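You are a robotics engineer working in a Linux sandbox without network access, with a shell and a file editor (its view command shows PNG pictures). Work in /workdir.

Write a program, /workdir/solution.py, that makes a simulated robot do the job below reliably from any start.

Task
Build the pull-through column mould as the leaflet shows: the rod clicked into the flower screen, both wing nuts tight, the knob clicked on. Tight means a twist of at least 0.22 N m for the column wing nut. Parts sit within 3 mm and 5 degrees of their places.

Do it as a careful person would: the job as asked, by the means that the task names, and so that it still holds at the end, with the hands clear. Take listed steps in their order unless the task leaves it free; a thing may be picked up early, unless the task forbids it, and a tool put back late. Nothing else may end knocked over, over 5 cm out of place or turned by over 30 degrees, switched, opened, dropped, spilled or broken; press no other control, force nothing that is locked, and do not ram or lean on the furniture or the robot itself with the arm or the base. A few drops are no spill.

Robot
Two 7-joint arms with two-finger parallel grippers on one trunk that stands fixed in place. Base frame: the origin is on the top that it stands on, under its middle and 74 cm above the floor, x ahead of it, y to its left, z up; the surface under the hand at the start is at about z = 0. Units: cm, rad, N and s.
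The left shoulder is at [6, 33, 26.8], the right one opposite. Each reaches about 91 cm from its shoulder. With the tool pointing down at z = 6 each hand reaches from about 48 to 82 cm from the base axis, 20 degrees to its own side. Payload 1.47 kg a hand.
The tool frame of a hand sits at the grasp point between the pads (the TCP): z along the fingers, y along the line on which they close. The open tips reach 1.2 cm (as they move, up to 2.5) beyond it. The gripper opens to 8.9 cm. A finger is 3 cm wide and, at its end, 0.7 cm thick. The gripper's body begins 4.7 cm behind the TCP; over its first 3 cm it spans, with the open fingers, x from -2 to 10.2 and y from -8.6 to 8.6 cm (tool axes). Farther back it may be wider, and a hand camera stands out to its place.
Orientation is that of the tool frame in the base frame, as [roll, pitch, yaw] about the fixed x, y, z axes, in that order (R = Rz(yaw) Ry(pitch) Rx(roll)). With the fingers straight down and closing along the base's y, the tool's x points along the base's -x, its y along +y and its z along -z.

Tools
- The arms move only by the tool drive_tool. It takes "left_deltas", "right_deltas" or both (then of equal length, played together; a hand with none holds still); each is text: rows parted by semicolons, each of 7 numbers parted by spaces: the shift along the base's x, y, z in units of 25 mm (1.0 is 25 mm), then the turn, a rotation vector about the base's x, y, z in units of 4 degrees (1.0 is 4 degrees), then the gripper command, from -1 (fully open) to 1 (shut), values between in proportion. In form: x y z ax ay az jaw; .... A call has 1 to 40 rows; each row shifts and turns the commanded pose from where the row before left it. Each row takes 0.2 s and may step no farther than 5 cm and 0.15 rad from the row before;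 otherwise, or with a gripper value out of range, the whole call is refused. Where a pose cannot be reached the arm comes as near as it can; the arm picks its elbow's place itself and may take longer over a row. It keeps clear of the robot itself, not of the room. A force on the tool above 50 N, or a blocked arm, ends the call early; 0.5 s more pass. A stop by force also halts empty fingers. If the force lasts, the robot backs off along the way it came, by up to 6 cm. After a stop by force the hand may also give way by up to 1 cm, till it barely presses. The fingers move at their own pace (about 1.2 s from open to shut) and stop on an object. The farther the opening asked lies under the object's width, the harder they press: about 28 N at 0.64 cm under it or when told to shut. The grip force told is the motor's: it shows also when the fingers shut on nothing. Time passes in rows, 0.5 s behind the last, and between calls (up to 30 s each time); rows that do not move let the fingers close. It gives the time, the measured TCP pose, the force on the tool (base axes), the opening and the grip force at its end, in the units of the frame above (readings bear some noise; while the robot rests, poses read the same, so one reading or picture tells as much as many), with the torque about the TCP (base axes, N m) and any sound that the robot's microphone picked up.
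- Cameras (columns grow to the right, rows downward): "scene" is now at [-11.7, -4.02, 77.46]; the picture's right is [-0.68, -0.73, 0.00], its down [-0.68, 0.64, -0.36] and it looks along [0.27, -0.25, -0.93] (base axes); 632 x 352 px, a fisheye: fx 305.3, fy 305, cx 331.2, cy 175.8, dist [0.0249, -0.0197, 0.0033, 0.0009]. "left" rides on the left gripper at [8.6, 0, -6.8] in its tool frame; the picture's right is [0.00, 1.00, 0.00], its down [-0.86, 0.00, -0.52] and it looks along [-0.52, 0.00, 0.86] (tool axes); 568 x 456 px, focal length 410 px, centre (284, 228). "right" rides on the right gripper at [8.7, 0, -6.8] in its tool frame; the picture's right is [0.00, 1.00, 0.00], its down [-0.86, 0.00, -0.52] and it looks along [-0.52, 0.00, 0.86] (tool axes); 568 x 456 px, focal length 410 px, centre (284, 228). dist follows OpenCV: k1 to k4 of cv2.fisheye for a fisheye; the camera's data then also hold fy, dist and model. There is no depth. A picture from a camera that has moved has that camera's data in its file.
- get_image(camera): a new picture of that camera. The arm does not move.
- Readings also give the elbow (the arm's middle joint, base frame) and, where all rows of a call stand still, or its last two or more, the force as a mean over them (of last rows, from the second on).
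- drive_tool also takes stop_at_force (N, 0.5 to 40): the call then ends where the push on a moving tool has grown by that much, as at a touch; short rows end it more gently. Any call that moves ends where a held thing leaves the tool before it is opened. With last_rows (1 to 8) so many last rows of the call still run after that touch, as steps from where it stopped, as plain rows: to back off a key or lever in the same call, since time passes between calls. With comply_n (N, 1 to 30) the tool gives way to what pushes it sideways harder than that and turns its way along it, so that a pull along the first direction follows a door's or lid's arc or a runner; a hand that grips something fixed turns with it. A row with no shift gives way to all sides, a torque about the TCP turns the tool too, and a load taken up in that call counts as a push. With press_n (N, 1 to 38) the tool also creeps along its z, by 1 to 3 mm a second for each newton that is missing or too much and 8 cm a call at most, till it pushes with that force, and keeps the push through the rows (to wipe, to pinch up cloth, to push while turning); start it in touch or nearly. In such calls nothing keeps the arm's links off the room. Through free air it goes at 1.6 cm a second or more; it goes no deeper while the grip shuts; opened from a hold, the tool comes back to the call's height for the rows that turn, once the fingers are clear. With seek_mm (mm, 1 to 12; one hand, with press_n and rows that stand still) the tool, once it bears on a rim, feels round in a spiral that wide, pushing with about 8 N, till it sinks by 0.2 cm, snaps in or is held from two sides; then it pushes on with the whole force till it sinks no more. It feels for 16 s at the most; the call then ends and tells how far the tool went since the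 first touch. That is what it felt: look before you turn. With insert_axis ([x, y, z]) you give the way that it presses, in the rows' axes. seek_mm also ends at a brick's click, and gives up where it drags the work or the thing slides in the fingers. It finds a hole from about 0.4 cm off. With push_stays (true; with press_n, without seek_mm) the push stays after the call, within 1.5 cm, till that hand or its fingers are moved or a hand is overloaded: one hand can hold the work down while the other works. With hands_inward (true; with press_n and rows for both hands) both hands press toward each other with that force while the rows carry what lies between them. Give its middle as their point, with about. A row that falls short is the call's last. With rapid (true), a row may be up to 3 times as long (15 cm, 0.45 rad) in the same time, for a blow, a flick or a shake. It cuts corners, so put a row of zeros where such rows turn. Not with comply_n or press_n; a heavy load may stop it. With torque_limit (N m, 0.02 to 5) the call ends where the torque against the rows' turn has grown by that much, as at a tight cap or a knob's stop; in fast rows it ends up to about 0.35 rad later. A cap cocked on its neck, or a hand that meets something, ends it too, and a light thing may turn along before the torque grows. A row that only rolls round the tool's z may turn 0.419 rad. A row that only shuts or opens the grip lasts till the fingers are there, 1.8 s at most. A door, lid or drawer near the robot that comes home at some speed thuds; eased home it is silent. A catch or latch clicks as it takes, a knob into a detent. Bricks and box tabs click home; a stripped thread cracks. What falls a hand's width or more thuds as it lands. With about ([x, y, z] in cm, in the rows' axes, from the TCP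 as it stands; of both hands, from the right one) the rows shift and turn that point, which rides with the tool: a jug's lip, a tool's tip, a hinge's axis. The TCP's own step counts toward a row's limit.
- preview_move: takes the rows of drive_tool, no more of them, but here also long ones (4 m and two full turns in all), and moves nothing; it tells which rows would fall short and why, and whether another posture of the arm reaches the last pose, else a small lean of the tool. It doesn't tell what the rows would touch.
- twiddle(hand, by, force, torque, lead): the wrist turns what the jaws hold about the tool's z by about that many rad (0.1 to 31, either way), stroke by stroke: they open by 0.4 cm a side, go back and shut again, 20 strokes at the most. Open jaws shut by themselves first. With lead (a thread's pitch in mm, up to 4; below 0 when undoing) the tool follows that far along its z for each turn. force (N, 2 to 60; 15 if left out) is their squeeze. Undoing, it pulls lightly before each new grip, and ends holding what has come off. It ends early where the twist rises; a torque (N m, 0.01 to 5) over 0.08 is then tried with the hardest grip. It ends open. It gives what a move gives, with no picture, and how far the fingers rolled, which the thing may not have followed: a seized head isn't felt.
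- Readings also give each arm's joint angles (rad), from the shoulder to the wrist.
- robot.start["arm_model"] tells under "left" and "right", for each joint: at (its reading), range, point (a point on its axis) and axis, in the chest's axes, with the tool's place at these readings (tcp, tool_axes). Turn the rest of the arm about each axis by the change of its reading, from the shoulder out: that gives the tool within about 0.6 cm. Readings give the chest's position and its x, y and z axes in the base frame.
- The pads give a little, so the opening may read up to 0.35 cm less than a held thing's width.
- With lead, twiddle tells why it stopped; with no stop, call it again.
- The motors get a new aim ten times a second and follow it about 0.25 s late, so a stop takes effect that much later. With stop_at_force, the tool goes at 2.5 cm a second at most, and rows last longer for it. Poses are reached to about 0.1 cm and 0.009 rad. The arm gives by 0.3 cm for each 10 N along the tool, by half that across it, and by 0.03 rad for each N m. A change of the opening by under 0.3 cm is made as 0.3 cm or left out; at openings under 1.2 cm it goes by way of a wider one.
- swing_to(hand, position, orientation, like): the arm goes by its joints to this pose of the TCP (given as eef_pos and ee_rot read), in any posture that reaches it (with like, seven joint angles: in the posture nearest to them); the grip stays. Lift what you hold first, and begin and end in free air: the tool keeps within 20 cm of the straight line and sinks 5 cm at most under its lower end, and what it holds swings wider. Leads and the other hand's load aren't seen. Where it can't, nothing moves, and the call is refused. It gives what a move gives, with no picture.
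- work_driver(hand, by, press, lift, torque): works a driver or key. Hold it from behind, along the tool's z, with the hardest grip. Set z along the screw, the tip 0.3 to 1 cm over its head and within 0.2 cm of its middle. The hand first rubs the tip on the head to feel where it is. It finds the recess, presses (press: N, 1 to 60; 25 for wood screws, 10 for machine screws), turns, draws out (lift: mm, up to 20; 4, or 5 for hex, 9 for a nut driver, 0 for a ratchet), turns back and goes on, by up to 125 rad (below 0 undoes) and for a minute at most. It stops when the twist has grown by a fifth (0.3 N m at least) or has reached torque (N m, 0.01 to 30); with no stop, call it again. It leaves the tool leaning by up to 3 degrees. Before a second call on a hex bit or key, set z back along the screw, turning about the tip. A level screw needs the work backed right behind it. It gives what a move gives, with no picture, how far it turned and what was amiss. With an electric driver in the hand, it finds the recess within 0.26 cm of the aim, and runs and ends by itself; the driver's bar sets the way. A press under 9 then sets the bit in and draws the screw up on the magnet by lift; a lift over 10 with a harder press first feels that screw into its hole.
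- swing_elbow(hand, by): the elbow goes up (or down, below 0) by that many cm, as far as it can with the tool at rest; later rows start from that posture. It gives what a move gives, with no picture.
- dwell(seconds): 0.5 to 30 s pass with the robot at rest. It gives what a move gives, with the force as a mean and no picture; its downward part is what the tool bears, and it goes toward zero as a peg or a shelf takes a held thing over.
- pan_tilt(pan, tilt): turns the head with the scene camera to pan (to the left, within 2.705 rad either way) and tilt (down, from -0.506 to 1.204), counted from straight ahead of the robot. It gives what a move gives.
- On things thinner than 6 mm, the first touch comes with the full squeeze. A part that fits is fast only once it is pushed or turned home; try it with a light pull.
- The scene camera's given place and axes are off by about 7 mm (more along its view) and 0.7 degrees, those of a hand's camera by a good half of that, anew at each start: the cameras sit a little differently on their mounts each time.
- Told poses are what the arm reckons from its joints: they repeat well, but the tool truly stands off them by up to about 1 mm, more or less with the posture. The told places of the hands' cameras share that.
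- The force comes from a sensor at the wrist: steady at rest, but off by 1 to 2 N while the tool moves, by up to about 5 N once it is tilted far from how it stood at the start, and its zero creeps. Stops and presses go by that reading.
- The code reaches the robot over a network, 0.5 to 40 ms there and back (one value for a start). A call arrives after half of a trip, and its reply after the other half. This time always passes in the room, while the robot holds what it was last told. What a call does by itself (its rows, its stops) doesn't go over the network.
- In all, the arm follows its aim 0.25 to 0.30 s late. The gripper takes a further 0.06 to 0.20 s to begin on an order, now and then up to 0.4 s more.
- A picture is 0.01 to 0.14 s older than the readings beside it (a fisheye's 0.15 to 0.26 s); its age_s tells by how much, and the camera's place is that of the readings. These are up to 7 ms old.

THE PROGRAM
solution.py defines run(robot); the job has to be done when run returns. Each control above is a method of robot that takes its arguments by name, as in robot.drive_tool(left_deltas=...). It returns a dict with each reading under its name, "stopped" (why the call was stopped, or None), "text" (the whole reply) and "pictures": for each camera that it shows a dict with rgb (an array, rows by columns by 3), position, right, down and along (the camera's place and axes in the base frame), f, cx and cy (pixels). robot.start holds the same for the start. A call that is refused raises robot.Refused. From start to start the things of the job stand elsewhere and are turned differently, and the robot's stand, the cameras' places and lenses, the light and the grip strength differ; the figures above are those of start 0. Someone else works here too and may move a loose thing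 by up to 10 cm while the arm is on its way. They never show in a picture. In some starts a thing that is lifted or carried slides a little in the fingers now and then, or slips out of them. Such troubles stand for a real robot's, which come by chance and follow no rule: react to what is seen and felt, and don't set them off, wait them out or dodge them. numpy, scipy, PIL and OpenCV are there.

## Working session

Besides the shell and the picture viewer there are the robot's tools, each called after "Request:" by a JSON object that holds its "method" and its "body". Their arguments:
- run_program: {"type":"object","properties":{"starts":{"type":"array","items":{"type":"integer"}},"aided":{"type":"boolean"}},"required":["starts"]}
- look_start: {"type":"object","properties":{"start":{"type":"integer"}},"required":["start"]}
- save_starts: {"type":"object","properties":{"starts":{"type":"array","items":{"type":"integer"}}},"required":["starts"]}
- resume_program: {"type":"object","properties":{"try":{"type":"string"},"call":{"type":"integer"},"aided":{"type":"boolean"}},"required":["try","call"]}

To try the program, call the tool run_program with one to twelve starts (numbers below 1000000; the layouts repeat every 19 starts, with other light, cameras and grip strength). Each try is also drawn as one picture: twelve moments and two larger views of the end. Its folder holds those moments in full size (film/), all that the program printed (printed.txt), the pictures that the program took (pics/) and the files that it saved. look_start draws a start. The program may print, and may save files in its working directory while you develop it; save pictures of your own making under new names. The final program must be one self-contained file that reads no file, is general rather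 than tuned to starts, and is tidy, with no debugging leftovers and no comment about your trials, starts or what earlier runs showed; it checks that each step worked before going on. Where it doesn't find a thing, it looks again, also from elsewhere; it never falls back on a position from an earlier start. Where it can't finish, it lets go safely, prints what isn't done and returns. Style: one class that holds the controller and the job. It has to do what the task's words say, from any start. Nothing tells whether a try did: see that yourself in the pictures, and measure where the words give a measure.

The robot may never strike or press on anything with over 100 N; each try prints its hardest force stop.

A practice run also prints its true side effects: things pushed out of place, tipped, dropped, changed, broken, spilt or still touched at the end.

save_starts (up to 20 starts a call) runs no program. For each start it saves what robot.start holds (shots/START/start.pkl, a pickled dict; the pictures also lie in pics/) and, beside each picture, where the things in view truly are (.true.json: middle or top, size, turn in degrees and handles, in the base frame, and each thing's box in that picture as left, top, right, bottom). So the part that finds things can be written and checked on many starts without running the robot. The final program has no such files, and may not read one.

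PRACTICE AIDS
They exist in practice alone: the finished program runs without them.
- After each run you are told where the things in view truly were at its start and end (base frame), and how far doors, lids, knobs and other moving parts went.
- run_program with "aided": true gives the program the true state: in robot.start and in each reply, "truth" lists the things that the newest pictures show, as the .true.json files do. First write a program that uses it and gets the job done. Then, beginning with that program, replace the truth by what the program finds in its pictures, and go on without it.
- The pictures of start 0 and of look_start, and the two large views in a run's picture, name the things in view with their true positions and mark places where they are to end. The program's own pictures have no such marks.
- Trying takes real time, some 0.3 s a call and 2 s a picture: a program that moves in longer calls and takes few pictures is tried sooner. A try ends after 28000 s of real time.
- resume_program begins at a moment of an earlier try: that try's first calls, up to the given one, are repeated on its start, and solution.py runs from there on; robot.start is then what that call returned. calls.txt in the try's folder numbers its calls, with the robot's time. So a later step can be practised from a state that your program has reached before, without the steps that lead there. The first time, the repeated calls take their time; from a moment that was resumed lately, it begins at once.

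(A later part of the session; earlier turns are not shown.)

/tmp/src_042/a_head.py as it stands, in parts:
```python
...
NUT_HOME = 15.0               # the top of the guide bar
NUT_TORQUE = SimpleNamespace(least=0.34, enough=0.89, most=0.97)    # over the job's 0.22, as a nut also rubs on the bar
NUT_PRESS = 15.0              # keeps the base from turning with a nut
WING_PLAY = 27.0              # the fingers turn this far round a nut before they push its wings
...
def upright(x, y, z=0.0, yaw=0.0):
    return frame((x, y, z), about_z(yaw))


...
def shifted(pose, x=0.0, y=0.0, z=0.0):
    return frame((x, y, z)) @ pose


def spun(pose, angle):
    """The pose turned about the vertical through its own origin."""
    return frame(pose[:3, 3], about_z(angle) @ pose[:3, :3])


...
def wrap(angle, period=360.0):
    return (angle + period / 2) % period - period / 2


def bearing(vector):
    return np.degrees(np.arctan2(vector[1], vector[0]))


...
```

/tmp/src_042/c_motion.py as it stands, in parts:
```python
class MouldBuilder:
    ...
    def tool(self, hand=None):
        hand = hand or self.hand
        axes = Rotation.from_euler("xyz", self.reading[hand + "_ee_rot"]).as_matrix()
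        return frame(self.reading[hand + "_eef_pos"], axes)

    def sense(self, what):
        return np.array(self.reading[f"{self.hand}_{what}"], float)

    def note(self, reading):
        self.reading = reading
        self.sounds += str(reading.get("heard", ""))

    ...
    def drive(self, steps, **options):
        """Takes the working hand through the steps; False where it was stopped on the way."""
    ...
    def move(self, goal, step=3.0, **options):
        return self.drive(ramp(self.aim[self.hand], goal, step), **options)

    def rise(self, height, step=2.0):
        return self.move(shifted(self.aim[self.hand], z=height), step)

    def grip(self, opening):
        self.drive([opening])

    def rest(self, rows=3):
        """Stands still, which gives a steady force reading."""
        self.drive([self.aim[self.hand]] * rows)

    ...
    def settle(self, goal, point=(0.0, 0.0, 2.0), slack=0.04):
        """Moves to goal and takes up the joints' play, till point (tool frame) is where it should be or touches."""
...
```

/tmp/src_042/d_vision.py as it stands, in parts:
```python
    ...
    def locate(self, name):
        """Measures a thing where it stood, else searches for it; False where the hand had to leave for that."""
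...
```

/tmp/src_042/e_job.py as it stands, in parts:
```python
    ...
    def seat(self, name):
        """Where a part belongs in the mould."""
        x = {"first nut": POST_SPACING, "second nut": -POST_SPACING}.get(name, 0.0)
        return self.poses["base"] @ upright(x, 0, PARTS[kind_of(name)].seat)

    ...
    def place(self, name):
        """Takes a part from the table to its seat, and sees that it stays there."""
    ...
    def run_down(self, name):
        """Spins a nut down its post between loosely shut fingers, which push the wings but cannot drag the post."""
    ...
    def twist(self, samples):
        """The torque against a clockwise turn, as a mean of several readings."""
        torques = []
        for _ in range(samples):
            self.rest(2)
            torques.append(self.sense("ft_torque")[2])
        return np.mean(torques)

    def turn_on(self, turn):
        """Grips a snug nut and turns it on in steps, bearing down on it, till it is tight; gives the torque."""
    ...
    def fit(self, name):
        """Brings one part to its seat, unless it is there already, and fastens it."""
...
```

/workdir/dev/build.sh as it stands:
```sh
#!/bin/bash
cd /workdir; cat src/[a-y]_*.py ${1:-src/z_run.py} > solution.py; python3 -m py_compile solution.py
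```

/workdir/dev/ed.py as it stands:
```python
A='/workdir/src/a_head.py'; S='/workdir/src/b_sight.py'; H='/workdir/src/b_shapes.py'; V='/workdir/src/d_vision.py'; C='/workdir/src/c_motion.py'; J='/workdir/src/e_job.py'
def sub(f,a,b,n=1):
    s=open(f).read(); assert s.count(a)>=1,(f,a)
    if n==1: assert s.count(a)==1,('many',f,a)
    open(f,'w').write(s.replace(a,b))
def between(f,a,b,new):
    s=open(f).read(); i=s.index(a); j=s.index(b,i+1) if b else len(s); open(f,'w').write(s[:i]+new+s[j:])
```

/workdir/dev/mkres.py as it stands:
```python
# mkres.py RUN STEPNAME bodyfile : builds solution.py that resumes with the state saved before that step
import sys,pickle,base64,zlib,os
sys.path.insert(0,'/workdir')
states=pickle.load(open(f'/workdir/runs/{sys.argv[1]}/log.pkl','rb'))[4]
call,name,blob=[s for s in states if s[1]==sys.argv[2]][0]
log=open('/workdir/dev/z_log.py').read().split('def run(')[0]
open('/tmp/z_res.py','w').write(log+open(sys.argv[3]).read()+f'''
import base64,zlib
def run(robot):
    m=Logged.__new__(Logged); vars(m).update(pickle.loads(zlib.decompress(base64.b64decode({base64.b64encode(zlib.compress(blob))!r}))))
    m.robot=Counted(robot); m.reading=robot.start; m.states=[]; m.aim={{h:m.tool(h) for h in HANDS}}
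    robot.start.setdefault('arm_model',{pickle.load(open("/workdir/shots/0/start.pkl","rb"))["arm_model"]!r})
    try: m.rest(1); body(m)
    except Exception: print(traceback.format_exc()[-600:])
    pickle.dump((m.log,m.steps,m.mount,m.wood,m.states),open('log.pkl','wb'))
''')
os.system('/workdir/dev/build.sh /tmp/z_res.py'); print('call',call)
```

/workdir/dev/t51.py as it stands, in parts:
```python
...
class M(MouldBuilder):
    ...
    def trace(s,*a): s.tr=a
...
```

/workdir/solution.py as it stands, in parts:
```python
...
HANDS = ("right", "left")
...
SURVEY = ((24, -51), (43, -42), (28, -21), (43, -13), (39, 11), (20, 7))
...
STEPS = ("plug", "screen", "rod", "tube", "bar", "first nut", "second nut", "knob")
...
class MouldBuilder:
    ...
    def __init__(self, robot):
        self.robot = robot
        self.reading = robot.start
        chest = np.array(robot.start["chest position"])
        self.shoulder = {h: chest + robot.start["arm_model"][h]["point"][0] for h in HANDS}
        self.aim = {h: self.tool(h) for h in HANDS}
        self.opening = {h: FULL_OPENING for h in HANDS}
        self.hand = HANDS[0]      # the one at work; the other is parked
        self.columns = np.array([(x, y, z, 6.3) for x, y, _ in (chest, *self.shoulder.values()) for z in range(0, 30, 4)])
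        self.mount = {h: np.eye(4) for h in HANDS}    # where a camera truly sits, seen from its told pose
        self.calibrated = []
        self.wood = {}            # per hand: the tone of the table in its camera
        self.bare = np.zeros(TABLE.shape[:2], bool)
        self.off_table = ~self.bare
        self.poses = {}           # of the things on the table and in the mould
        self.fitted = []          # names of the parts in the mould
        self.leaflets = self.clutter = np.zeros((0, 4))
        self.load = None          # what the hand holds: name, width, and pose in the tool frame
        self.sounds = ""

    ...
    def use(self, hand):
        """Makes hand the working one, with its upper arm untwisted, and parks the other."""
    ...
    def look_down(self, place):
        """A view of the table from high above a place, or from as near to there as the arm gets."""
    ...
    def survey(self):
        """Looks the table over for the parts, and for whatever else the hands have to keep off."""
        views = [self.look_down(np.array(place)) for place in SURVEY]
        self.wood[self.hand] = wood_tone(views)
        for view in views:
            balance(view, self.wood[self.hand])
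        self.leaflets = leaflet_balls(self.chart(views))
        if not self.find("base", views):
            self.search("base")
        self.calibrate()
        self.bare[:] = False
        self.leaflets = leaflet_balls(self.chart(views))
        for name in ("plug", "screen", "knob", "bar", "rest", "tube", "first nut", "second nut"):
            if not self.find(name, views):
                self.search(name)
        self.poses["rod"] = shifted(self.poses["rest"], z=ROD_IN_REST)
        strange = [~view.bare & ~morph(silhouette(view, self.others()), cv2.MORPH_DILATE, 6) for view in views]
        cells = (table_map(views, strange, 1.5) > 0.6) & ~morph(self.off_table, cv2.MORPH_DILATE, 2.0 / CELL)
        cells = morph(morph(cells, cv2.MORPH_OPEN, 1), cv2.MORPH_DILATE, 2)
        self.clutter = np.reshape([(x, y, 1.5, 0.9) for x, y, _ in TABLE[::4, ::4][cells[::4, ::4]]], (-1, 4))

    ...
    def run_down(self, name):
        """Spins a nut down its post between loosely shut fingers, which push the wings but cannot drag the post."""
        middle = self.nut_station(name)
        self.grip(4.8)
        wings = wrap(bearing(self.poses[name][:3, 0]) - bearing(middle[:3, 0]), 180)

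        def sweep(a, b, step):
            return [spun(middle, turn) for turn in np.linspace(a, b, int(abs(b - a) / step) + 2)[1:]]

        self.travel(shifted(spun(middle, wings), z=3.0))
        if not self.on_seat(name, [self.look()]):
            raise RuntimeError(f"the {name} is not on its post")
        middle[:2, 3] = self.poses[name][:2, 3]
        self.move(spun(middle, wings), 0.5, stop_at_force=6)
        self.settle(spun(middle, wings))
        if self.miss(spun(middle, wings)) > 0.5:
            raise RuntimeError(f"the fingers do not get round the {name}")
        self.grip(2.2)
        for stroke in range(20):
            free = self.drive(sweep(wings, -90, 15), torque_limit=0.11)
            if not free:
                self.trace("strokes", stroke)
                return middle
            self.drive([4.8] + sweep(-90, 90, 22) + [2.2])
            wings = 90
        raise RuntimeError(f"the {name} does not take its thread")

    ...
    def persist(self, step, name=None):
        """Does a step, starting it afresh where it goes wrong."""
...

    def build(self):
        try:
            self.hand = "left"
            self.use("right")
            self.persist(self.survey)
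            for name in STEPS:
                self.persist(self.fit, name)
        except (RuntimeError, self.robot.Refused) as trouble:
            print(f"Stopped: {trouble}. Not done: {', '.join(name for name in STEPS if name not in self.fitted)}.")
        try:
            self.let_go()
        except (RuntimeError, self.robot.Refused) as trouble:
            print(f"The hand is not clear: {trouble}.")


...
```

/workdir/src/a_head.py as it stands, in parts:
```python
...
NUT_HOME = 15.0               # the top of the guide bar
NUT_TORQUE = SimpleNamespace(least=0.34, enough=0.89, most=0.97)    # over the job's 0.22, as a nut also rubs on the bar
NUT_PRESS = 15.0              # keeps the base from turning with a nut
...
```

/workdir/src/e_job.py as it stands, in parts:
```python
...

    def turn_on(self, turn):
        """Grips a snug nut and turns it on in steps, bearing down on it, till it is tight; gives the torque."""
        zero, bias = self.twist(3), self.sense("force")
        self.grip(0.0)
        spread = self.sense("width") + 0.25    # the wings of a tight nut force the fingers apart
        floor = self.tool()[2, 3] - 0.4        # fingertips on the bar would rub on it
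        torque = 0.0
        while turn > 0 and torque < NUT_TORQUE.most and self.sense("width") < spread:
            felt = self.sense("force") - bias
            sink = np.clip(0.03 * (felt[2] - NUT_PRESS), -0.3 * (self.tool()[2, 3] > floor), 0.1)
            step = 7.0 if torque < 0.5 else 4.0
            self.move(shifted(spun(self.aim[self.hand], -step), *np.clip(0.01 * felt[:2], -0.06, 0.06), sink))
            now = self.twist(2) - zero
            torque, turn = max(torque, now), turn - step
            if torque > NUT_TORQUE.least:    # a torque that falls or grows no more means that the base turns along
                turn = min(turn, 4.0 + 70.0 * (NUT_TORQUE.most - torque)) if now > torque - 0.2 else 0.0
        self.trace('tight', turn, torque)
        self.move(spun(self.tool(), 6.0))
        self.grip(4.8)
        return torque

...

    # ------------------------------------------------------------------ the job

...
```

```bash
cd /workdir/dev; cat > /tmp/body.py <<'E'

def body(m):
    def show(tag):
        t=m.reading.get('truth'); xy=m.tool()[:2,3]
        B=[o for o in t if 'mould base' in o['name']][0]['yaw']
        N=min((o for o in t if 'wing nut' in o['name']),key=lambda o:np.linalg.norm(np.array(o['centre'][:2])-xy))['yaw']
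        if tag=='zero': m.y0=N-B; m.b0=B
        print(tag,round(wrap(m.y0-N+B)),'b',round(wrap(m.b0-B)),'w',m.sense('width'),'T',m.sense('ft_torque')[2],'Fz',round(m.sense('force')[2]),'z',m.tool()[2,3].round(2),'g',m.sense('gripper_force'))
    def station(middle):
        at = wrap(bearing(m.tool()[:3, 0]) - bearing(middle[:3, 0]))
        wings = wrap(at + WING_PLAY - 40, 180) + 40
        m.drive([4.8] + [spun(middle, turn) for turn in np.linspace(at, wings, 26)])
        m.settle(shifted(spun(middle, wings), z=-0.1)); m.rest(3); m.bias=m.sense('force'); m.grip(0.0); m.w0=m.sense('width'); m.floor=m.tool()[2,3]-0.4
        print('wings',round(wings))
    def step(a):
        felt=m.sense('force')-m.bias
        sink = np.clip(0.03 * (felt[2] - NUT_PRESS), -0.3 * (m.tool()[2, 3] > m.floor), 0.1)
        m.move(shifted(spun(m.aim[m.hand], -a), *np.clip(0.01 * felt[:2], -0.06, 0.06), sink)); m.rest(2)
    def back():
        m.move(spun(m.tool(), 6.0)); m.grip(4.8)
    for name in ('first nut','second nut'):
        m.place(name); show('zero'); middle=m.run_down(name); station(middle)
        for i in range(25):
            step(7 if m.sense('ft_torque')[2]<0.5 else 3)
            if m.sense('width')>m.w0+0.17: break
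        show('peak')
        if name=='first nut':
            for i in range(3):
                m.note(m.robot.dwell(seconds=10)); show('dwell')
            for i in range(8):
                m.drive([spun(m.aim[m.hand],a) for a in (6,0,6,0,6,0,6,0)]); 
                if m.sense('width')<m.w0+0.22: step(2)
                show('rock')
            back(); station(middle)
            r=m.robot.twiddle(hand=m.hand,by=0.9,force=60,torque=1.0); m.note(r); m.aim[m.hand]=m.tool(); show('twiddle'); print(r['text'][-300:])
        else:
            for i in range(3):
                a=m.aim[m.hand]
                m.drive([spun(a,8),spun(a,14),spun(a,14),spun(a,-9),spun(a,-9),spun(a,2)]); show('flick')
            for i in range(3):
                a=m.aim[m.hand]
                m.drive([spun(a,20),spun(a,20),spun(a,-4),spun(a,-22),spun(a,-22),spun(a,0)],rapid=True); show('rapid')
        m.grip(4.8); m.rise(4.0); show('end'); m.locate('base')
E
python3 mkres.py 042_start110 "first nut" /tmp/body.py
```

```text
call 230
```

Request:
{"method": "resume_program", "body": {"try": "042_start110", "call": 230, "aided": true}}

```text
start 110: the program ran to its end; ended at 700 s after 246 calls; force stops 0; side effects: none; picture: runs/043_start110/film.png
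truly, at the start (base frame, cm): column mould base middle [38.0, -18.7, 8.5], turned -82.0 degrees; silicone end plug middle [23.6, 4.6, 1.0], turned 120.0 degrees; flower screen middle [44.2, 5.2, 1.1], turned -6.0 degrees; mould tube middle [35.0, 2.4, 6.0], turned -127.0 degrees; guide bar middle [23.1, -14.9, 0.6], turned -87.0 degrees; pull rod middle [44.5, -4.2, 9.0], turned -72.0 degrees; pull knob middle [43.1, -48.2, 1.4], turned 60.0 degrees; column wing nut middle [48.0, -32.3, 1.0], turned 96.0 degrees; rod rest middle [44.5, -4.2, 1.8], turned -72.0 degrees; column mould leaflet middle [63.6, -23.0, 13.3], turned -86.0 degrees; letter i block middle [29.8, 16.5, 1.2], turned -90.0 degrees; letter k block middle [23.3, 16.5, 1.2], turned 90.0 degrees; letter e block middle [29.8, 22.0, 1.2], turned -90.0 degrees; letter o block middle [23.3, 22.0, 1.2], turned -90.0 degrees
truly, at the end (base frame, cm): column mould base middle [36.0, -19.2, 8.5], turned -107.0 degrees; silicone end plug middle [36.0, -19.3, 2.4], turned -2.0 degrees; flower screen middle [36.0, -19.3, 4.2], turned -52.0 degrees; mould tube middle [36.0, -19.3, 7.8], turned -113.0 degrees; guide bar middle [36.0, -19.3, 14.4], turned -107.0 degrees; pull rod middle [36.0, -19.3, 12.3], turned -104.0 degrees; pull knob middle [43.1, -48.2, 1.4], turned 60.0 degrees; column wing nut middle [34.3, -25.0, 16.0], turned 126.0 degrees; column wing nut middle [37.7, -13.5, 16.0], turned 125.0 degrees; rod rest middle [44.5, -4.2, 1.8], turned -72.0 degrees; column mould leaflet middle [63.6, -23.0, 13.3], turned -86.0 degrees; holder arm middle [35.3, 73.3, 0.7], turned -180.0 degrees; blender stand base middle [36.8, 94.8, 1.5], turned -90.0 degrees
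zero 0 b 0 w 2.81 T 0.01 Fz 0 z 22.09 g 0.0
wings -9
peak 55 b 0 w 1.79 T 0.7 Fz 13 z 18.03 g 21.3
dwell 58 b 0 w 1.64 T 0.45 Fz 14 z 17.97 g 20.6
dwell 59 b 0 w 1.6 T 0.28 Fz 14 z 17.96 g 20.7
dwell 60 b 0 w 1.6 T 0.23 Fz 14 z 17.94 g 20.5
rock 60 b 0 w 1.64 T 0.42 Fz 7 z 17.68 g 21.3
rock 61 b 0 w 1.68 T 0.52 Fz 8 z 17.62 g 20.8
rock 62 b 0 w 1.72 T 0.71 Fz 7 z 17.55 g 20.7
rock 62 b 1 w 1.76 T 0.96 Fz 6 z 17.54 g 20.8
rock 64 b 2 w 1.72 T 0.73 Fz 6 z 17.56 g 21.0
rock 66 b 3 w 1.68 T 0.67 Fz 6 z 17.55 g 21.3
rock 67 b 4 w 1.68 T 0.76 Fz 6 z 17.56 g 20.9
rock 69 b 4 w 1.68 T 0.69 Fz 7 z 17.55 g 21.6
wings 122
twiddle 69 b 22 w 2.42 T 0.01 Fz 0 z 18.3 g 0.0
.42
right_gripper_force: 0.0
right_joint angles: [0.513, -0.272, 0.051, 2.457, 0.012, 0.958, -1.246]
right_elbow: [3.41, -34.2, 56.41]
chest position: [-0.01, -0.01, 26.79]
chest axes: [[1.0, 0.0, 0.0], [0.0, 1.0, 0.0], [0.0, 0.0, 1.0]]
head pan, tilt: [-0.49, 0.763]
fingers rolled: 0.908
strokes: 1
end 69 b 22 w 4.8 T 0.01 Fz 0 z 22.32 g 0.1
zero 0 b 0 w 2.81 T 0.01 Fz 0 z 22.11 g 0.2
wings -11
peak 55 b 1 w 1.79 T 0.68 Fz 14 z 17.85 g 21.3
flick 62 b 1 w 1.56 T 0.12 Fz 8 z 17.56 g 20.8
flick 62 b 2 w 1.56 T -0.12 Fz 8 z 17.55 g 20.8
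flick 62 b 2 w 1.56 T -0.1 Fz 8 z 17.56 g 21.0
rapid 66 b 2 w 1.56 T 0.01 Fz 8 z 17.56 g 21.1
rapid 67 b 2 w 1.6 T -0.09 Fz 10 z 17.57 g 20.9
rapid 67 b 3 w 1.6 T -0.11 Fz 11 z 17.55 g 21.2
end 67 b 3 w 4.8 T 0.0 Fz 0 z 21.1 g 0.1
```

```bash
cd /workdir/dev; python3 - <<'E'
from ed import *
between(J,'    def turn_on(self','    # ------------------------------------------------------------------ the job','''    def turn_on(self, turn, room):
        """Grips a snug nut and turns it on, bearing down on it; gives the torque and the turn still to be made."""
        zero, bias = self.twist(3), self.sense("force")
        self.grip(0.0)
        spread = self.sense("width") + 0.13
        floor = self.tool()[2, 3] - 0.4    # fingertips on the bar would rub on it
        torque = 0.0
        while min(turn, room) > 0:
            felt = self.sense("force") - bias
            sink = np.clip(0.03 * (felt[2] - NUT_PRESS), -0.3 * (self.tool()[2, 3] > floor), 0.1)
            step = 7.0 if torque < 0.5 else 3.0
            self.move(shifted(spun(self.aim[self.hand], -step), *np.clip(0.01 * felt[:2], -0.06, 0.06), sink))
            now = self.twist(2) - zero
            torque, turn, room = max(torque, now), turn - step, room - step
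            for _ in range(10):    # where the wings force the fingers apart, the nut is given time to follow
                if self.sense("width") > spread:
                    self.rest(8)
            if self.sense("width") > spread or now < torque - 0.25:    # it is at its end, or the base turns along
                turn = 0.0
            elif torque > NUT_TORQUE[0]:
                turn = min(turn, (NUT_TORQUE[1] - torque) / NUT_STIFFNESS)
        self.trace('tight', turn, torque)
        self.move(spun(self.tool(), 6.0))
        self.grip(4.8)
        return torque, turn

    def tighten(self, name, middle):
        """Turns a snug nut tight, with a fresh grip where the wrist runs out of room."""
        torque, turn = 0.0, 150.0
        while turn > 0:
            at = wrap(bearing(self.tool()[:3, 0]) - bearing(middle[:3, 0]))
            wings = wrap(at + WING_PLAY - 40, 180) + 40
            self.drive([4.8] + [spun(middle, angle) for angle in np.linspace(at, wings, 26)])
            self.settle(shifted(spun(middle, wings), z=-0.1))
            reached, turn = self.turn_on(turn + WING_PLAY, wings + 125)
            torque, middle[:2, 3] = max(torque, reached), self.tool()[:2, 3]
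        self.poses[name] = upright(*self.seat(name)[:2, 3], NUT_HOME, bearing(self.tool()[:3, 0]) + WING_PLAY)
        self.rise(3.0)
        self.locate("base")
        if torque < NUT_TORQUE[0]:
            raise RuntimeError(f"the {name} does not come tight")

''')
sub(A,'''NUT_TORQUE = SimpleNamespace(least=0.34, enough=0.89, most=0.97)    # over the job's 0.22, as a nut also rubs on the bar''',
'''NUT_TORQUE = (0.34, 1.0)      # the least and the most; the job asks for 0.22, and the nut also rubs on the bar
NUT_STIFFNESS = 0.0125        # growth of that torque for each degree''')
E
cat > /tmp/body.py <<'E'

def body(m):
    m.fit('first nut'); m.fit('second nut')
E
python3 mkres.py 042_start110 "first nut" /tmp/body.py
```

```text
call 230
```

Request:
{"method": "resume_program", "body": {"try": "042_start110", "call": 230, "aided": true}}

```text
start 110: the program ran to its end; ended at 738 s after 307 calls; force stops 0; side effects: none; picture: runs/044_start110/film.png
truly, at the start (base frame, cm): column mould base middle [38.0, -18.7, 8.5], turned -82.0 degrees; silicone end plug middle [23.6, 4.6, 1.0], turned 120.0 degrees; flower screen middle [44.2, 5.2, 1.1], turned -6.0 degrees; mould tube middle [35.0, 2.4, 6.0], turned -127.0 degrees; guide bar middle [23.1, -14.9, 0.6], turned -87.0 degrees; pull rod middle [44.5, -4.2, 9.0], turned -72.0 degrees; pull knob middle [43.1, -48.2, 1.4], turned 60.0 degrees; column wing nut middle [48.0, -32.3, 1.0], turned 96.0 degrees; rod rest middle [44.5, -4.2, 1.8], turned -72.0 degrees; column mould leaflet middle [63.6, -23.0, 13.3], turned -86.0 degrees; letter i block middle [29.8, 16.5, 1.2], turned -90.0 degrees; letter k block middle [23.3, 16.5, 1.2], turned 90.0 degrees; letter e block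 middle [29.8, 22.0, 1.2], turned -90.0 degrees; letter o block middle [23.3, 22.0, 1.2], turned -90.0 degrees
truly, at the end (base frame, cm): column mould base middle [37.9, -18.8, 8.5], turned -85.0 degrees; silicone end plug middle [37.9, -18.8, 2.4], turned 20.0 degrees; flower screen middle [37.9, -18.9, 4.2], turned -30.0 degrees; mould tube middle [37.9, -18.9, 7.8], turned -92.0 degrees; guide bar middle [37.9, -18.8, 14.4], turned -85.0 degrees; pull rod middle [37.9, -18.9, 12.3], turned -82.0 degrees; pull knob middle [43.1, -48.2, 1.4], turned 60.0 degrees; column wing nut middle [38.4, -24.8, 16.0], turned 114.0 degrees; column wing nut middle [37.4, -12.8, 16.0], turned 138.0 degrees; column mould leaflet middle [63.6, -23.0, 13.3], turned -86.0 degrees; rod rest middle [44.5, -4.2, 1.8], turned -72.0 degrees; holder arm middle [35.3, 73.3, 0.7], turned -180.0 degrees; blender stand base middle [36.8, 94.8, 1.5], turned -90.0 degrees
```

```bash
cd /workdir/dev; python3 t55.py -v 044
```

```text
044_start110 416.6
  32 b0 [-0.16  0.15  0.29] [-2. -3. 15.] 1.64 17.91
  38 b0 [-0.06  0.08  0.37] [ 0. -1. 12.] 1.64 17.9
  44 b0 [-0.08  0.17  0.45] [-0. -1. 13.] 1.64 17.89
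  50 b0 [-0.09  0.17  0.59] [-1. -2. 15.] 1.72 17.87
  53 b0 [-0.08  0.17  0.62] [-0. -2. 14.] 1.72 17.85
  56 b0 [-0.06  0.14  0.65] [-0. -2. 14.] 1.72 17.84
  59 b0 [0.02 0.21 0.58] [-0. -2. 14.] 1.72 17.73
  62 b0 [-0.03  0.14  0.66] [ 1.  1. 12.] 1.72 17.69
  65 b0 [0.01 0.15 0.65] [ 1. -1. 11.] 1.72 17.67
  68 b0 [0.04 0.14 0.67] [ 2.  1. 10.] 1.72 17.59
  70 b0 [0.1  0.22 0.67] [ 0.  0. 10.] 1.72 17.56
  73 b1 [0.01 0.15 0.72] [ 2. -0. 10.] 1.72 17.56
  75 b1 [-0.01  0.18  0.84] [ 2. -1. 10.] 1.72 17.56
  77 b2 [-0.09  0.08  0.89] [ 3. -1. 10.] 1.72 17.57
044_start110 642.5
  29 b0 [-0.11  0.16  0.26] [-5. -2. 15.] 1.64 17.93
  35 b0 [-0.09  0.18  0.33] [ 1. -1. 12.] 1.64 17.92
  41 b0 [-0.14  0.21  0.48] [-2. -4. 14.] 1.64 17.93
  47 b0 [0.   0.25 0.54] [-3. -0. 14.] 1.68 17.91
  49 b0 [-0.05  0.15  0.62] [-0. -2. 13.] 1.72 17.86
  52 b0 [0.   0.2  0.61] [-0. -2. 14.] 1.72 17.85
  56 b0 [0.1  0.23 0.57] [ 1.  1. 13.] 1.72 17.82
  58 b0 [0.03 0.28 0.6 ] [-3. -1. 16.] 1.72 17.76
  61 b0 [0.12 0.22 0.62] [ 1.  0. 13.] 1.72 17.75
  64 b0 [0.06 0.18 0.62] [ 2.  1. 12.] 1.72 17.68
  66 b1 [0.13 0.27 0.6 ] [ 2. -1. 10.] 1.72 17.6
  69 b1 [0.2  0.2  0.71] [-1. -0. 10.] 1.72 17.55
  71 b1 [0.27 0.26 0.82] [-1. -1. 10.] 1.76 17.53
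044_start110 | 77:0.89(b2) | 71:0.82(b1)
```

```bash
cd /workdir; cat src/b_shapes.py src/b_sight.py src/z_run.py
```

```text
def lathe(*profile, x=0.0):
    """The corners of a round, upright body whose profile lists radius and height."""
    return [(x + r * np.cos(a), r * np.sin(a), z) for r, z in profile for a in np.radians(range(0, 360, 12))]


def prism(outline, *heights):
    return [(x, y, z) for x, y in outline for z in heights]


def shape(bodies, rings, spacing, clear=False):
    """What a camera can see of convex bodies and of rings on them: points on edges, with the faces beside them."""
    hulls = [ConvexHull(corners) for corners in bodies]
    edges = []
    for hull in hulls:
        for face, corner in product(range(hull.nsimplex), range(3)):
            other = hull.neighbors[face, corner]
            normals = hull.equations[[face, other], :3]
            if face < other and normals[0] @ normals[1] < 0.9999:
                edges.append((*hull.points[np.delete(hull.simplices[face], corner)], normals, normals[0] @ normals[1] < 0.6))
    for ring in map(np.array, rings):
        edges += [(a, b, [(0, 0, 1 if a[2] else -1)] * 2, True) for a, b in zip(ring, np.roll(ring, 1, 0))]
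    samples, offset = [], spacing / 2
    for a, b, normals, sharp in edges:
        length = np.linalg.norm(b - a)
        samples += [(a + unit(b - a) * s, unit(b - a), normals, sharp)
                    for s in np.arange(offset, length, max(spacing, length / 30))]
        offset = (offset + 0.618 * spacing) % spacing
    points, tangents, normals, sharp = map(np.array, zip(*samples))
    return SimpleNamespace(points=points, tangents=tangents, normals=normals, sharp=sharp, clear=clear,
                           bodies=[hull.points for hull in hulls],
                           walls=[] if clear else [np.unique(hull.equations.round(4), axis=0) for hull in hulls])


def build_shapes():
    plate = [(np.sign(np.cos(a)) * 7.0 + np.cos(a), np.sign(np.sin(a)) * 4.0 + np.sin(a))
             for a in np.radians([q + a for q in range(0, 360, 90) for a in np.linspace(1, 89, 5)])]
    posts = [lathe(*profile, x=x) for x in (-POST_SPACING, POST_SPACING)
             for profile in ([(0.29, 1.4), (0.29, 16.6), (0.1, POST_TOP)], [(0.55, 13.3), (0.55, 13.7)])]
    wing = [(0.7, 0.2), (1.62, 0.68), (1.86, 1.5), (1.7, 2.0), (1.2, 2.0), (0.7, 1.2)]
    wings = [[(side * x, y, z) for x, z, y in prism(wing, -0.21, 0.21)] for side in (-1, 1)]
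    return {
        "base": shape([prism(plate, 0.3, 1.22), lathe((3.62, 1.2), (3.62, 1.85))] + posts, [lathe((3.33, 1.85))], 0.3),
        "plug": shape([lathe((3.05, 0), (3.07, 0.36)), lathe((2.45, 0.3), (2.45, 1.08), (2.25, 1.68))], [], 0.15),
        "screen": shape([lathe((2.4, 0), (2.4, 0.37)), lathe((0.8, 0.35), (0.8, 2.2))], [lathe((0.56, 2.2))], 0.12),
        # The rod's polished sides mirror their surroundings, so its flat top counts several times.
        "rod": shape([lathe((0.23, 0), (0.39, 0.3), (0.39, 16.68), (0.23, 17.0))],
                     [lathe((0.39, ROD_BRASS))] * 3 + [lathe((0.23, 17.0))] * 6, 0.1),
        "rest": shape([lathe((2.4, 0), (2.4, 0.38)), lathe((1.1, 0.35), (1.1, 3.5))], [], 0.2),
        "tube": shape([lathe((2.9, 0), (2.9, 12.0))], [lathe((2.48, 12.0)), lathe((2.5, 0))], 0.3, clear=True),
        "bar": shape([prism(product((-7.4, 7.4), (-1.1, 1.1)), 0, 1.2)],
                     [lathe((0.5 if x else 0.62, 1.2), x=x) for x in (-POST_SPACING, 0, POST_SPACING)], 0.2),
        "nut": shape([lathe((0.8, 0), (0.8, 1.2))] + wings, [lathe((0.33, 1.2))], 0.1),
        "knob": shape([lathe((1.22, 0), (1.22, 1.9)), lathe((0.9, 0.8), (1.22, 1.38), (1.34, 1.94), (1.17, 2.5), (0.83, 2.8))],
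                      [lathe((0.83, 2.8)), lathe((0.6, 0)), lathe((0.41, 0))], 0.08),
        "finger": shape([prism(product((-1.6, 1.6), (0, 0.8)), -4.0, 0.1), prism(product((-1.6, 1.6), (0, 1.5)), -4.0, -1.1),
                         prism(product((-1.7, 1.7), (0.2, 3.3)), -7.0, -3.6)], [], 3.0),
    }


SHAPES = build_shapes()


def corners_of(kind, pose):
    return carry(pose, np.vstack([(0, 0, 0), *SHAPES[kind].bodies]))


def middle_of(kind, pose):
    return carry(pose, (0, 0, corners_of(kind, np.eye(4))[:, 2].max() / 2))


def resting(kind, axes, place=(0.0, 0.0, 0.0)):
    """The pose of a thing that has these axes and rests on the table with its middle over a place."""
    pose = frame(axes=axes)
    return shifted(pose, *(place - middle_of(kind, pose))[:2], -corners_of(kind, pose)[:, 2].min())


def settled(kind, pose):
    """A measured pose, made to rest flat on the table where it nearly does; a round part gets a level x axis."""
    tilt, hinge = tilt_of(pose), unit(np.cross((0, 0, 1), pose[:3, 2]))
    if not LOOKS[kind].turn:
        pose = frame(pose[:3, 3], about_z(bearing(hinge)) @ about_x(tilt))
    excess = min((tilt - flat for flat in (0, *PARTS[kind].fallen)), key=abs)
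    flat = resting(kind, rotation(-hinge * np.radians(excess)) @ pose[:3, :3], middle_of(kind, pose))
    return flat if np.abs(corners_of(kind, flat) - corners_of(kind, pose)).max() < 0.75 else pose


def turned_over(kind, pose):
    return pose @ frame((0, 0, PARTS[kind].height), about_x(180))


def pinch_of(kind, line):
    """Where pads that close along a line touch a part, and how far apart; infinitely far where they would skid."""
    corners = corners_of(kind, np.eye(4))
    a, b = (corners[reach > reach.max() - 0.03].mean(0) for reach in (corners @ line, -corners @ line))
    return np.array([a, b]), np.ptp(corners @ line) if unit(a - b) @ line > 0.92 else np.inf


def pinch_poses(lying, axes, contacts, width):
    """Tool poses that pinch a part at two contacts and keep off the table, each with the contacts' margin on the pads."""
    for offset in (0.0, -0.6, 0.6, -1.05, 1.05):
        at_tips = frame(contacts.mean(0) - axes @ (offset, 0, tip_reach(width)), axes)
        height = min(over_table(lying @ at_tips, opening) for opening in (width, width + 2.4))
        for depth in set(np.minimum((1.5, 0.9, 0.45), (0.03 - height) / (lying[2, :3] @ axes[:, 2]))):
            pose = at_tips @ frame((0, 0, depth))
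            x, _, z = carry(inverse(pose), contacts).T
            margin = min(1.5 - np.abs(x).max(), tip_reach(width) - z.max())
            if margin > 0.2:
                yield pose, margin


def stand_up(kind, grip, opening):
    """The best pose for a hand with this grip to let a part go in: near to upright, and on or just over the table."""
    hinge, options = unit(np.cross((0, 0, 1), grip[:3, 2] - 0.01 * grip[:3, 0])), []
    for tilt in range(0, 180, 5):
        pose = resting(kind, rotation(hinge * np.radians(tilt)))
        drop = max(0.0, 0.05 - over_table(pose @ grip, opening))
        if tilt_of(pose @ grip) > 89:
            options.append((tilt + 30 * drop + 30 * drop ** 2, shifted(pose, z=drop)))
            if not drop:
                break
    return min(options, key=lambda option: option[0])[1]


def level_pivot(kind, pose):
    """A level frame in the middle of a thing, as seen from the thing."""
    return inverse(pose) @ upright(*middle_of(kind, pose), bearing(pose[:3, 0]))


def camera_pose(picture):
    axes = Rotation.from_matrix(np.c_[picture["right"], picture["down"], picture["along"]]).as_matrix()
    return frame(picture["position"], axes)


def nudge(change):
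    """The pose that six numbers stand for: a shift, then a rotation vector in degrees."""
    return frame(change[:3], rotation(np.radians(change[3:])))


def picture_features(rgb):
    """Tones (log brightness, warmth and magenta) and edges (the squared slope, as a complex number)."""
    soft = cv2.GaussianBlur(rgb.astype(np.float32), (0, 0), 0.8)
    mixer = np.float32([(1 / 3, 1 / 3, 1 / 3), (1, 0, -1), (0.5, -1, 0.5)]).T
    mixed = soft @ mixer
    level = cv2.GaussianBlur(mixed[..., 0], (0, 0), 6.0) + 20.0
    slope = (cv2.Sobel(mixed, -1, 1, 0) + 1j * cv2.Sobel(mixed, -1, 0, 1)) / (8 * level[..., None])
    return np.log(soft + 8.0) @ mixer, (slope ** 2).sum(-1)


def project(view, points):
    """Where points (base frame) show in a view, as column + row * 1j."""
    x, y, z = np.moveaxis(carry(inverse(view.told @ view.mount), points), -1, 0)
    return view.centre + view.focal * (x + 1j * y) / np.maximum(z, 1e-3)


def inside(view, pixels, margin=2):
    rows, columns = view.edges.shape
    return (np.minimum(pixels.real, columns - 1 - pixels.real) > margin) & (np.minimum(pixels.imag, rows - 1 - pixels.imag) > margin)


def lookup(image, pixels):
    rows = np.clip(pixels.imag + 0.5, 0, image.shape[0] - 1).astype(int)
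    return image[rows, np.clip(pixels.real + 0.5, 0, image.shape[1] - 1).astype(int)]


def shows(view, pixels):
    """Which pixels lie in a view and clear of the fingers."""
    return inside(view, pixels) & ~lookup(view.blind, pixels)


def hidden(points, eye, covers):
    """Which points the covers (pairs of kind and pose) hide from the eye."""
    result = np.zeros(len(points), bool)
    for kind, pose in covers:
        local = carry(inverse(pose), points)
        sight = carry(inverse(pose), eye) - local
        for walls in SHAPES[kind].walls:
            rate = sight @ walls[:, :3].T + 1e-9
            crossing = -(local @ walls[:, :3].T + walls[:, 3] + 0.02) / rate
            result |= np.where(rate < 0, crossing, 0).max(1, initial=0) < np.where(rate > 0, crossing, 1).min(1, initial=1)
    return result


def outline(view, kind, pose, covers=()):
    """The edge points of a thing that show in a view, with their pixels and the direction across each edge."""
    model, eye = SHAPES[kind], (view.told @ view.mount)[:3, 3]
    facing = np.einsum("nfi,ni->nf", model.normals, carry(inverse(pose), eye) - model.points) > 0
    shown = (facing[:, 0] != facing[:, 1]) | (model.sharp & (facing[:, 0] | model.clear))
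    points = carry(pose, model.points[shown])
    pixels = project(view, points)
    along = project(view, points + 0.01 * model.tangents[shown] @ pose[:3, :3].T) - pixels
    shown = inside(view, pixels) & ~hidden(points, eye, [(kind, pose), *covers])
    return points[shown], pixels[shown], 1j * np.exp(1j * np.angle(along[shown]))


def pixel_rates(view, points, pivot):
    """How the pixels of points move with each of the six numbers of a nudge about the pivot."""
    local = carry(inverse(pivot), points)
    return 100 * np.stack([project(view, carry(pivot @ nudge(0.01 * e), local)) - project(view, points) for e in np.eye(6)], 1)


def edge_directions(view, blur):
    """The edges of a view with the strong ones cut down to size one, spread over blur pixels."""
    even = view.edges / (np.abs(view.edges) + FAINT_EDGE ** 2)
    return cv2.GaussianBlur(even.real, (0, 0), blur) + 1j * cv2.GaussianBlur(even.imag, (0, 0), blur)


def match(views, kind, pose, reach, covers=(), pivot=np.eye(4)):
    """Tries nudges of a pose, up to reach either way, and gives the pose whose edges show best."""
    reach = np.array(reach, float)
    count = (25, 25, 13, 7, 5, 3)[np.count_nonzero(reach) - 1]
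    for _ in range(5):
        tries = np.array(list(product(*[np.linspace(-r, r, count) if r else [0.0] for r in reach])))
        scores, finest = -1e-3 * np.abs(tries).sum(1), np.inf
        for view in views:
            points, pixels, across = outline(view, kind, pose, [*view.covers, *covers])
            if len(points) > 5:
                few = slice(None, None, len(points) // 200 + 1)
                rates = pixel_rates(view, points[few], pose @ pivot)
                step = np.max(np.abs(rates).mean(0) * reach) * 2 / (count - 1)
                seen = lookup(edge_directions(view, max(0.7, 0.4 * step)), pixels[few] + tries @ rates.T)
                scores += (seen / across[few] ** 2).real.mean(1) * len(points)
                finest = min(finest, step)
        pose = pose @ pivot @ nudge(tries[scores.argmax()]) @ inverse(pivot)
        reach *= min(0.6, 4 / (count - 1))
        if finest < 2.0:
            break
    return pose


def edge_offsets(view, kind, pose, covers):
    """For each edge point of a thing: the direction across, how far the picture's edge lies off, how clear it is."""
    points, pixels, across = outline(view, kind, pose, covers)
    steps = np.linspace(-3.5, 3.5, 15)
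    line = pixels[:, None] + steps * across[:, None]
    seen = ndimage.map_coordinates(view.edges, [line.imag, line.real], order=1) / across[:, None] ** 2
    strength = np.sqrt(np.maximum(seen.real - np.abs(seen.imag), 0))
    before, at, after = strength[:, :-2], strength[:, 1:-1], strength[:, 2:]
    peaks = (at >= before) & (at > after)
    offsets = steps[1:-1] + peaks * 0.25 * (before - after) / (before - 2 * at + after - 1e-9)
    clarity = peaks * at ** 2 / (at ** 2 + FAINT_EDGE ** 2)
    best = np.arange(len(points)), (clarity * np.exp(-(offsets / 3) ** 2)).argmax(1)
    return points, across, offsets[best], clarity[best]


def solve(rates, offsets, clarity, spread, so_far=0.0):
    """The change that best explains the offsets, with outliers discounted and the whole change held to its spread."""
    change, rates = np.zeros(len(spread)), rates * spread
    for tolerance in (2.0, 1.5, 1.0, 0.7, 0.7):
        weights = 0.1 * clarity / (1 + ((offsets - rates @ change) / tolerance) ** 2) ** 2
        change = np.linalg.solve(rates.T * weights @ rates + np.eye(len(spread)),
                                 rates.T @ (weights * offsets) - so_far / np.maximum(spread, 1e-9))
    return change * spread


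def refine(views, kind, pose, spread, covers=(), pivot=np.eye(4)):
    """Fits a pose to the edges close by; also gives the share of the thing's edges that were found."""
    total = np.zeros(6)
    for _ in range(4):
        rows = []
        for view in views:
            points, across, offsets, clarity = edge_offsets(view, kind, pose, [*view.covers, *covers])
            rows.append(np.c_[(pixel_rates(view, points, pose @ pivot) / across[:, None]).real, offsets, clarity])
        rows = np.vstack(rows)
        change = solve(rows[:, :6], rows[:, 6], rows[:, 7], np.array(spread, float), total)
        pose, total = pose @ pivot @ nudge(change) @ inverse(pivot), total + change
    return pose, np.sum(rows[:, 7] * (np.abs(rows[:, 6]) < 1.5)) / (len(rows) + 10)


def best_fit(views, kind, guess, reaches, spread, covers=(), pivot=np.eye(4)):
    """The pose and edge share from the best of several searches; a later, wider one has to do clearly better."""
    best = None
    for reach in reaches:
        fit = refine(views, kind, match(views, kind, guess, reach, covers, pivot), spread, covers, pivot)
        if best is None or fit[1] > best[1] + 0.05:
            best = fit
    return best


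def silhouette(view, things):
    """The pixels that things (pairs of kind and pose) take up in a view."""
    mask = np.zeros(view.edges.shape, np.uint8)
    for kind, pose in things:
        for body in SHAPES[kind].bodies:
            pixels = project(view, carry(pose, body))
            cv2.fillConvexPoly(mask, cv2.convexHull(np.c_[pixels.real, pixels.imag].clip(-2e4, 2e4).round().astype(np.int32)), 1)
    return mask > 0


def morph(mask, operation, radius):
    disc = cv2.getStructuringElement(cv2.MORPH_ELLIPSE, (2 * int(radius) + 1,) * 2)
    return cv2.morphologyEx(np.uint8(mask), operation, disc) > 0


def wide_areas(mask, size):
    return cv2.morphologyEx(np.uint8(mask), cv2.MORPH_OPEN, np.ones((size, size))) > 0


def make_view(picture, mount, tool, opening):
    """A hand camera's picture made ready for measuring; mount leads from its told pose to its true one."""
    tones, edges = picture_features(picture["rgb"])
    fingers = [("finger", tool @ frame((0, side * opening / 2, tip_reach(opening)), about_z(90 - 90 * side)))
               for side in (1, -1)]
    view = SimpleNamespace(told=camera_pose(picture), mount=mount, focal=picture["f"], tones=tones, edges=edges,
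                           centre=complex(picture["cx"] - 0.5, picture["cy"] - 0.5), covers=fingers)
    view.blind = morph(silhouette(view, fingers), cv2.MORPH_DILATE, 4)
    return view


def wood_tone(views):
    """The tone of the table, which fills most of what the views show of the work area."""
    tones = []
    for view in views:
        pixels = project(view, TABLE[70:200:4, 90:390:4])
        tones.append(lookup(view.tones, pixels)[shows(view, pixels)])
    return np.median(np.vstack(tones), 0)


def balance(view, wood):
    """Counts a view's tones from that of the wood, and marks the pixels of the bare table."""
    view.tones = view.tones - wood
    wooden = morph((np.abs(view.tones) < (0.7, 0.15, 0.1)).all(-1), cv2.MORPH_OPEN, 5)
    patches = cv2.connectedComponents(np.uint8(wooden))[1]
    view.bare = wooden & (np.bincount(patches.ravel()) > 8000)[patches]


def coloured(view, kind):
    """The pixels that have the colour of a kind of thing."""
    return ((view.tones > LOOKS[kind].low) & (view.tones < LOOKS[kind].high)).all(-1) & ~view.bare


def colour_contrast(view, kind, pose):
    """How much more of a thing than of its surroundings has its colour."""
    body = silhouette(view, [(kind, pose)])
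    rim = (cv2.dilate(np.uint8(body), np.ones((21, 21))) > 0) & ~body
    colour = coloured(view, kind)
    return sum(sign * colour[area & ~view.blind].sum() / ((area & ~view.blind).sum() + 20)
               for sign, area in ((1, body), (-1, rim)))


def table_map(views, masks, height):
    """For each cell of the table, the share of the views that see it in which its pixel is in the mask."""
    votes, seen = 0.0, 1e-6
    for view, mask in zip(views, masks):
        pixels = project(view, TABLE + (0, 0, height))
        shown = shows(view, pixels)
        votes, seen = votes + (shown & lookup(mask, pixels)), seen + shown
    return np.float32(votes / seen)


def footprint(balls):
    """The cells of the table that lie under balls."""
    cells = np.zeros(TABLE.shape[:2], np.uint8)
    for row, column, _, radius in np.round((balls - (*TABLE[0, 0], -0.5)) / CELL).astype(int).tolist():
        cv2.circle(cells, (column, row), radius, 1, -1)
    return cells > 0


def leaflet_balls(wide):
    """Balls for the leaflets, which stand like tents wherever a wide area ends the bare table ahead."""
    ahead = cv2.erode(np.uint8(wide), np.ones((1, 9))) * (TABLE[..., 0] > 35)
    balls = []
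    for column in range(0, TABLE.shape[1], 6):
        if ahead[:, column].any() and np.mean(wide[56:164, column]) < 0.5:
            x, y, _ = TABLE[ahead[:, column].argmax() - 2, column]
            balls += [(x + LEAFLET_FOOT + side * max(0.0, LEAFLET_FOOT * (1 - z / LEAFLET_TOP) - 2.15), y, z, 2.2)
                      for z in range(0, 25, 3) for side in (-1, 1)]
    return np.reshape(balls, (-1, 4))


def candidates(views, kind, tilt, taken, count):
    """Poses at which a patch on the table has the colour and the size of a kind of thing so tilted, best first."""
    level = middle_of(kind, resting(kind, about_x(tilt)))[2] if tilt else LOOKS[kind].level
    share = table_map(views, [coloured(view, kind) for view in views], level)
    yaws = range(0, 180, 5 if kind == "rod" else 10) if LOOKS[kind].turn or tilt else (0,)
    attitudes, fits = [about_z(yaw) @ about_x(tilt) for yaw in yaws], []
    for axes in attitudes:
        patch = np.zeros((95, 95), np.uint8)
        for body in SHAPES[kind].bodies:
            corners = carry(resting(kind, axes), body)[:, 1::-1] / CELL + 47
            cv2.fillConvexPoly(patch, cv2.convexHull(corners.round().astype(np.int32)), 1)
        rim = cv2.dilate(patch, np.ones((11, 11))) - cv2.dilate(patch, np.ones((3, 3)))
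        fits.append(cv2.filter2D(share, -1, patch / patch.sum() - rim / rim.sum()))
    best, poses = np.max(fits, 0) * ~taken, []
    while len(poses) < count and best.max() > 0.15:
        cell = np.unravel_index(best.argmax(), best.shape)
        poses.append(resting(kind, attitudes[np.argmax([fit[cell] for fit in fits])], TABLE[cell]))
        best *= np.linalg.norm(TABLE - TABLE[cell], axis=-1) > 3.0
    return poses


def cover_colour(views, gains, kind, pose):
    """Moves a thing freely till its silhouettes take in the most of the gains, which are one image for each view."""
    pivot = level_pivot(kind, pose)

    def moved(change):
        return pose @ pivot @ nudge(change * (1, 1, 1, 20, 20, 20)) @ inverse(pivot)

    def loss(change):
        return -sum(gain[silhouette(view, [(kind, moved(change))])].sum() for view, gain in zip(views, gains))

    found = optimize.minimize(loss, np.zeros(6), method="Nelder-Mead", bounds=[(-4, 4)] * 6,
                              options={"initial_simplex": np.eye(7, 6, -1), "maxfev": 200})
    return moved(found.x), -found.fun


def free_fit(views, kind, pose, covers):
    """Fits a part in any attitude near a pose, first to its colour and then to as many edges as it can explain."""
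    gains = [np.where(coloured(view, kind), 1.0, -0.5) * ~view.blind for view in views]
    guesses = [resting(kind, about_z(bearing(pose[:3, 0]) + turn) @ about_x(tilt), middle_of(kind, pose))
               for tilt in (0, *PARTS[kind].fallen) for turn in range(0, 360 if tilt else 180, 45 if kind == "knob" else 90)]
    rough = [cover_colour(views, gains, kind, guess) for guess in guesses]
    enough = 0.7 * max(gain for _, gain in rough)
    swing = 30 / max(3.0, np.ptp(corners_of(kind, np.eye(4)), axis=0).max())
    fits = []
    for guess in [pose] + [guess for guess, gain in rough if gain > enough]:
        fit, share = best_fit(views, kind, guess, [(0.2, 0.2, 0.4, swing, swing, swing)], (0.3, 0.3, 0.5, 5, 5, 5),
                              covers, level_pivot(kind, guess))
        edges = sum(len(outline(view, kind, fit, view.covers + covers)[0]) for view in views)
        fits.append(((share - 0.25) * edges, fit, share))
    return max(fits, key=lambda fit: fit[0])[1:]


def warmth(views, point):
    pixels = [project(view, point) for view in views]
    return sum(lookup(view.tones, pixel)[1] for view, pixel in zip(views, pixels) if shows(view, pixel))


def slid_rod(view, pose):
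    """The rod's pose, moved along itself till the end of its brass foot is where a view shows it."""
    heights = np.arange(-3.0, 8.0, 0.1)
    side = 0.39 * unit(carry(inverse(pose), view.told[:3, 3])[:2])
    tones = lookup(view.tones, project(view, carry(pose, [(*side, height) for height in heights])))
    step = ndimage.correlate1d(tones[:, 1], -np.sign(np.arange(-15, 16)) / 15)
    return pose @ frame((0, 0, heights[step.argmax()] - ROD_BRASS)) if step.max() > 0.3 else pose



def run(robot):
    MouldBuilder(robot).build()
```

```bash
cd /workdir/dev; python3 - <<'E'
from ed import *
sub(J,'''        for stroke in range(20):
            free = self.drive(sweep(wings, -90, 15), torque_limit=0.11)
            if not free:
                self.trace("strokes", stroke)
                return middle
''','''        for _ in range(20):
            if not self.drive(sweep(wings, -90, 15), torque_limit=0.11):
                self.trace("strokes", _)
                return middle
''')
sub(J,'''    def build(self):
        try:
            self.hand = "left"
            self.use("right")
            self.persist(self.survey)
            for name in STEPS:
                self.persist(self.fit, name)
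        except (RuntimeError, self.robot.Refused) as trouble:
            print(f"Stopped: {trouble}. Not done: {', '.join(name for name in STEPS if name not in self.fitted)}.")
''','''    def build(self):
        """Does the whole job, and ends with the hands clear whether or not it worked."""
        to_do = list(STEPS)
        try:
            self.persist(self.survey)
            while to_do:
                self.persist(self.fit, to_do[0])
                to_do.pop(0)
            print("The mould is built.")
        except (RuntimeError, self.robot.Refused) as trouble:
            print(f"Stopped: {trouble}. Not done: {', '.join(to_do)}.")
''')
sub(V,'''        views = [self.look_down(np.array(place)) for place in SURVEY]
''','''        self.use("right")
        views = [self.look_down(np.array(place)) for place in SURVEY]
''')
sub(C,'''        self.hand = HANDS[0]      # the one at work; the other is parked''','''        self.hand = "left"        # the one at work, which is parked before the other begins''')
E
cat > final.sh <<'E'
#!/bin/bash
# clean build: trace lines stripped
cd /workdir; cat src/[a-y]_*.py src/z_run.py | grep -v 'self\.trace(' > solution.py; python3 -m py_compile solution.py
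E
chmod +x final.sh; ./final.sh; cd ..; python3 -m pyflakes solution.py 2>&1 | head; python3 -m pycodestyle --max-line-length=130 solution.py 2>&1 | head; awk 'length>124{print FILENAME": "FNR": "length}' solution.py | wc -l; awk 'length>128{print FNR": "$0}' solution.py; wc solution.py
```

```text
python3.13: No module named pyflakes
python3.13: No module named pycodestyle
12
80: PROBES = [(0, 0)] + [(r * np.cos(a), r * np.sin(a)) for r in (0.17, 0.36, 0.55) for a in np.radians((0, 180, 60, 240, 120, 300))]
411:     return (np.minimum(pixels.real, columns - 1 - pixels.real) > margin) & (np.minimum(pixels.imag, rows - 1 - pixels.imag) > margin)
539:             cv2.fillConvexPoly(mask, cv2.convexHull(np.c_[pixels.real, pixels.imag].clip(-2e4, 2e4).round().astype(np.int32)), 1)
864:         balls = balls[distance.cdist([pose[:2, 3]], balls[:, :2])[0] < 8 + np.linalg.norm(points[:, :2] - pose[:2, 3], axis=1).max()]
1291:                     if min(clearance(corner, grip.opening, balls) for corner in way[-5:] + descent) > 0.2 and self.in_reach(way):
1379:             if np.isfinite(cost) and self.in_reach(self.route(hand, self.aim[hand], self.holding_at(place), opening, self.load)):
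 1610 10149 83519 solution.py
```

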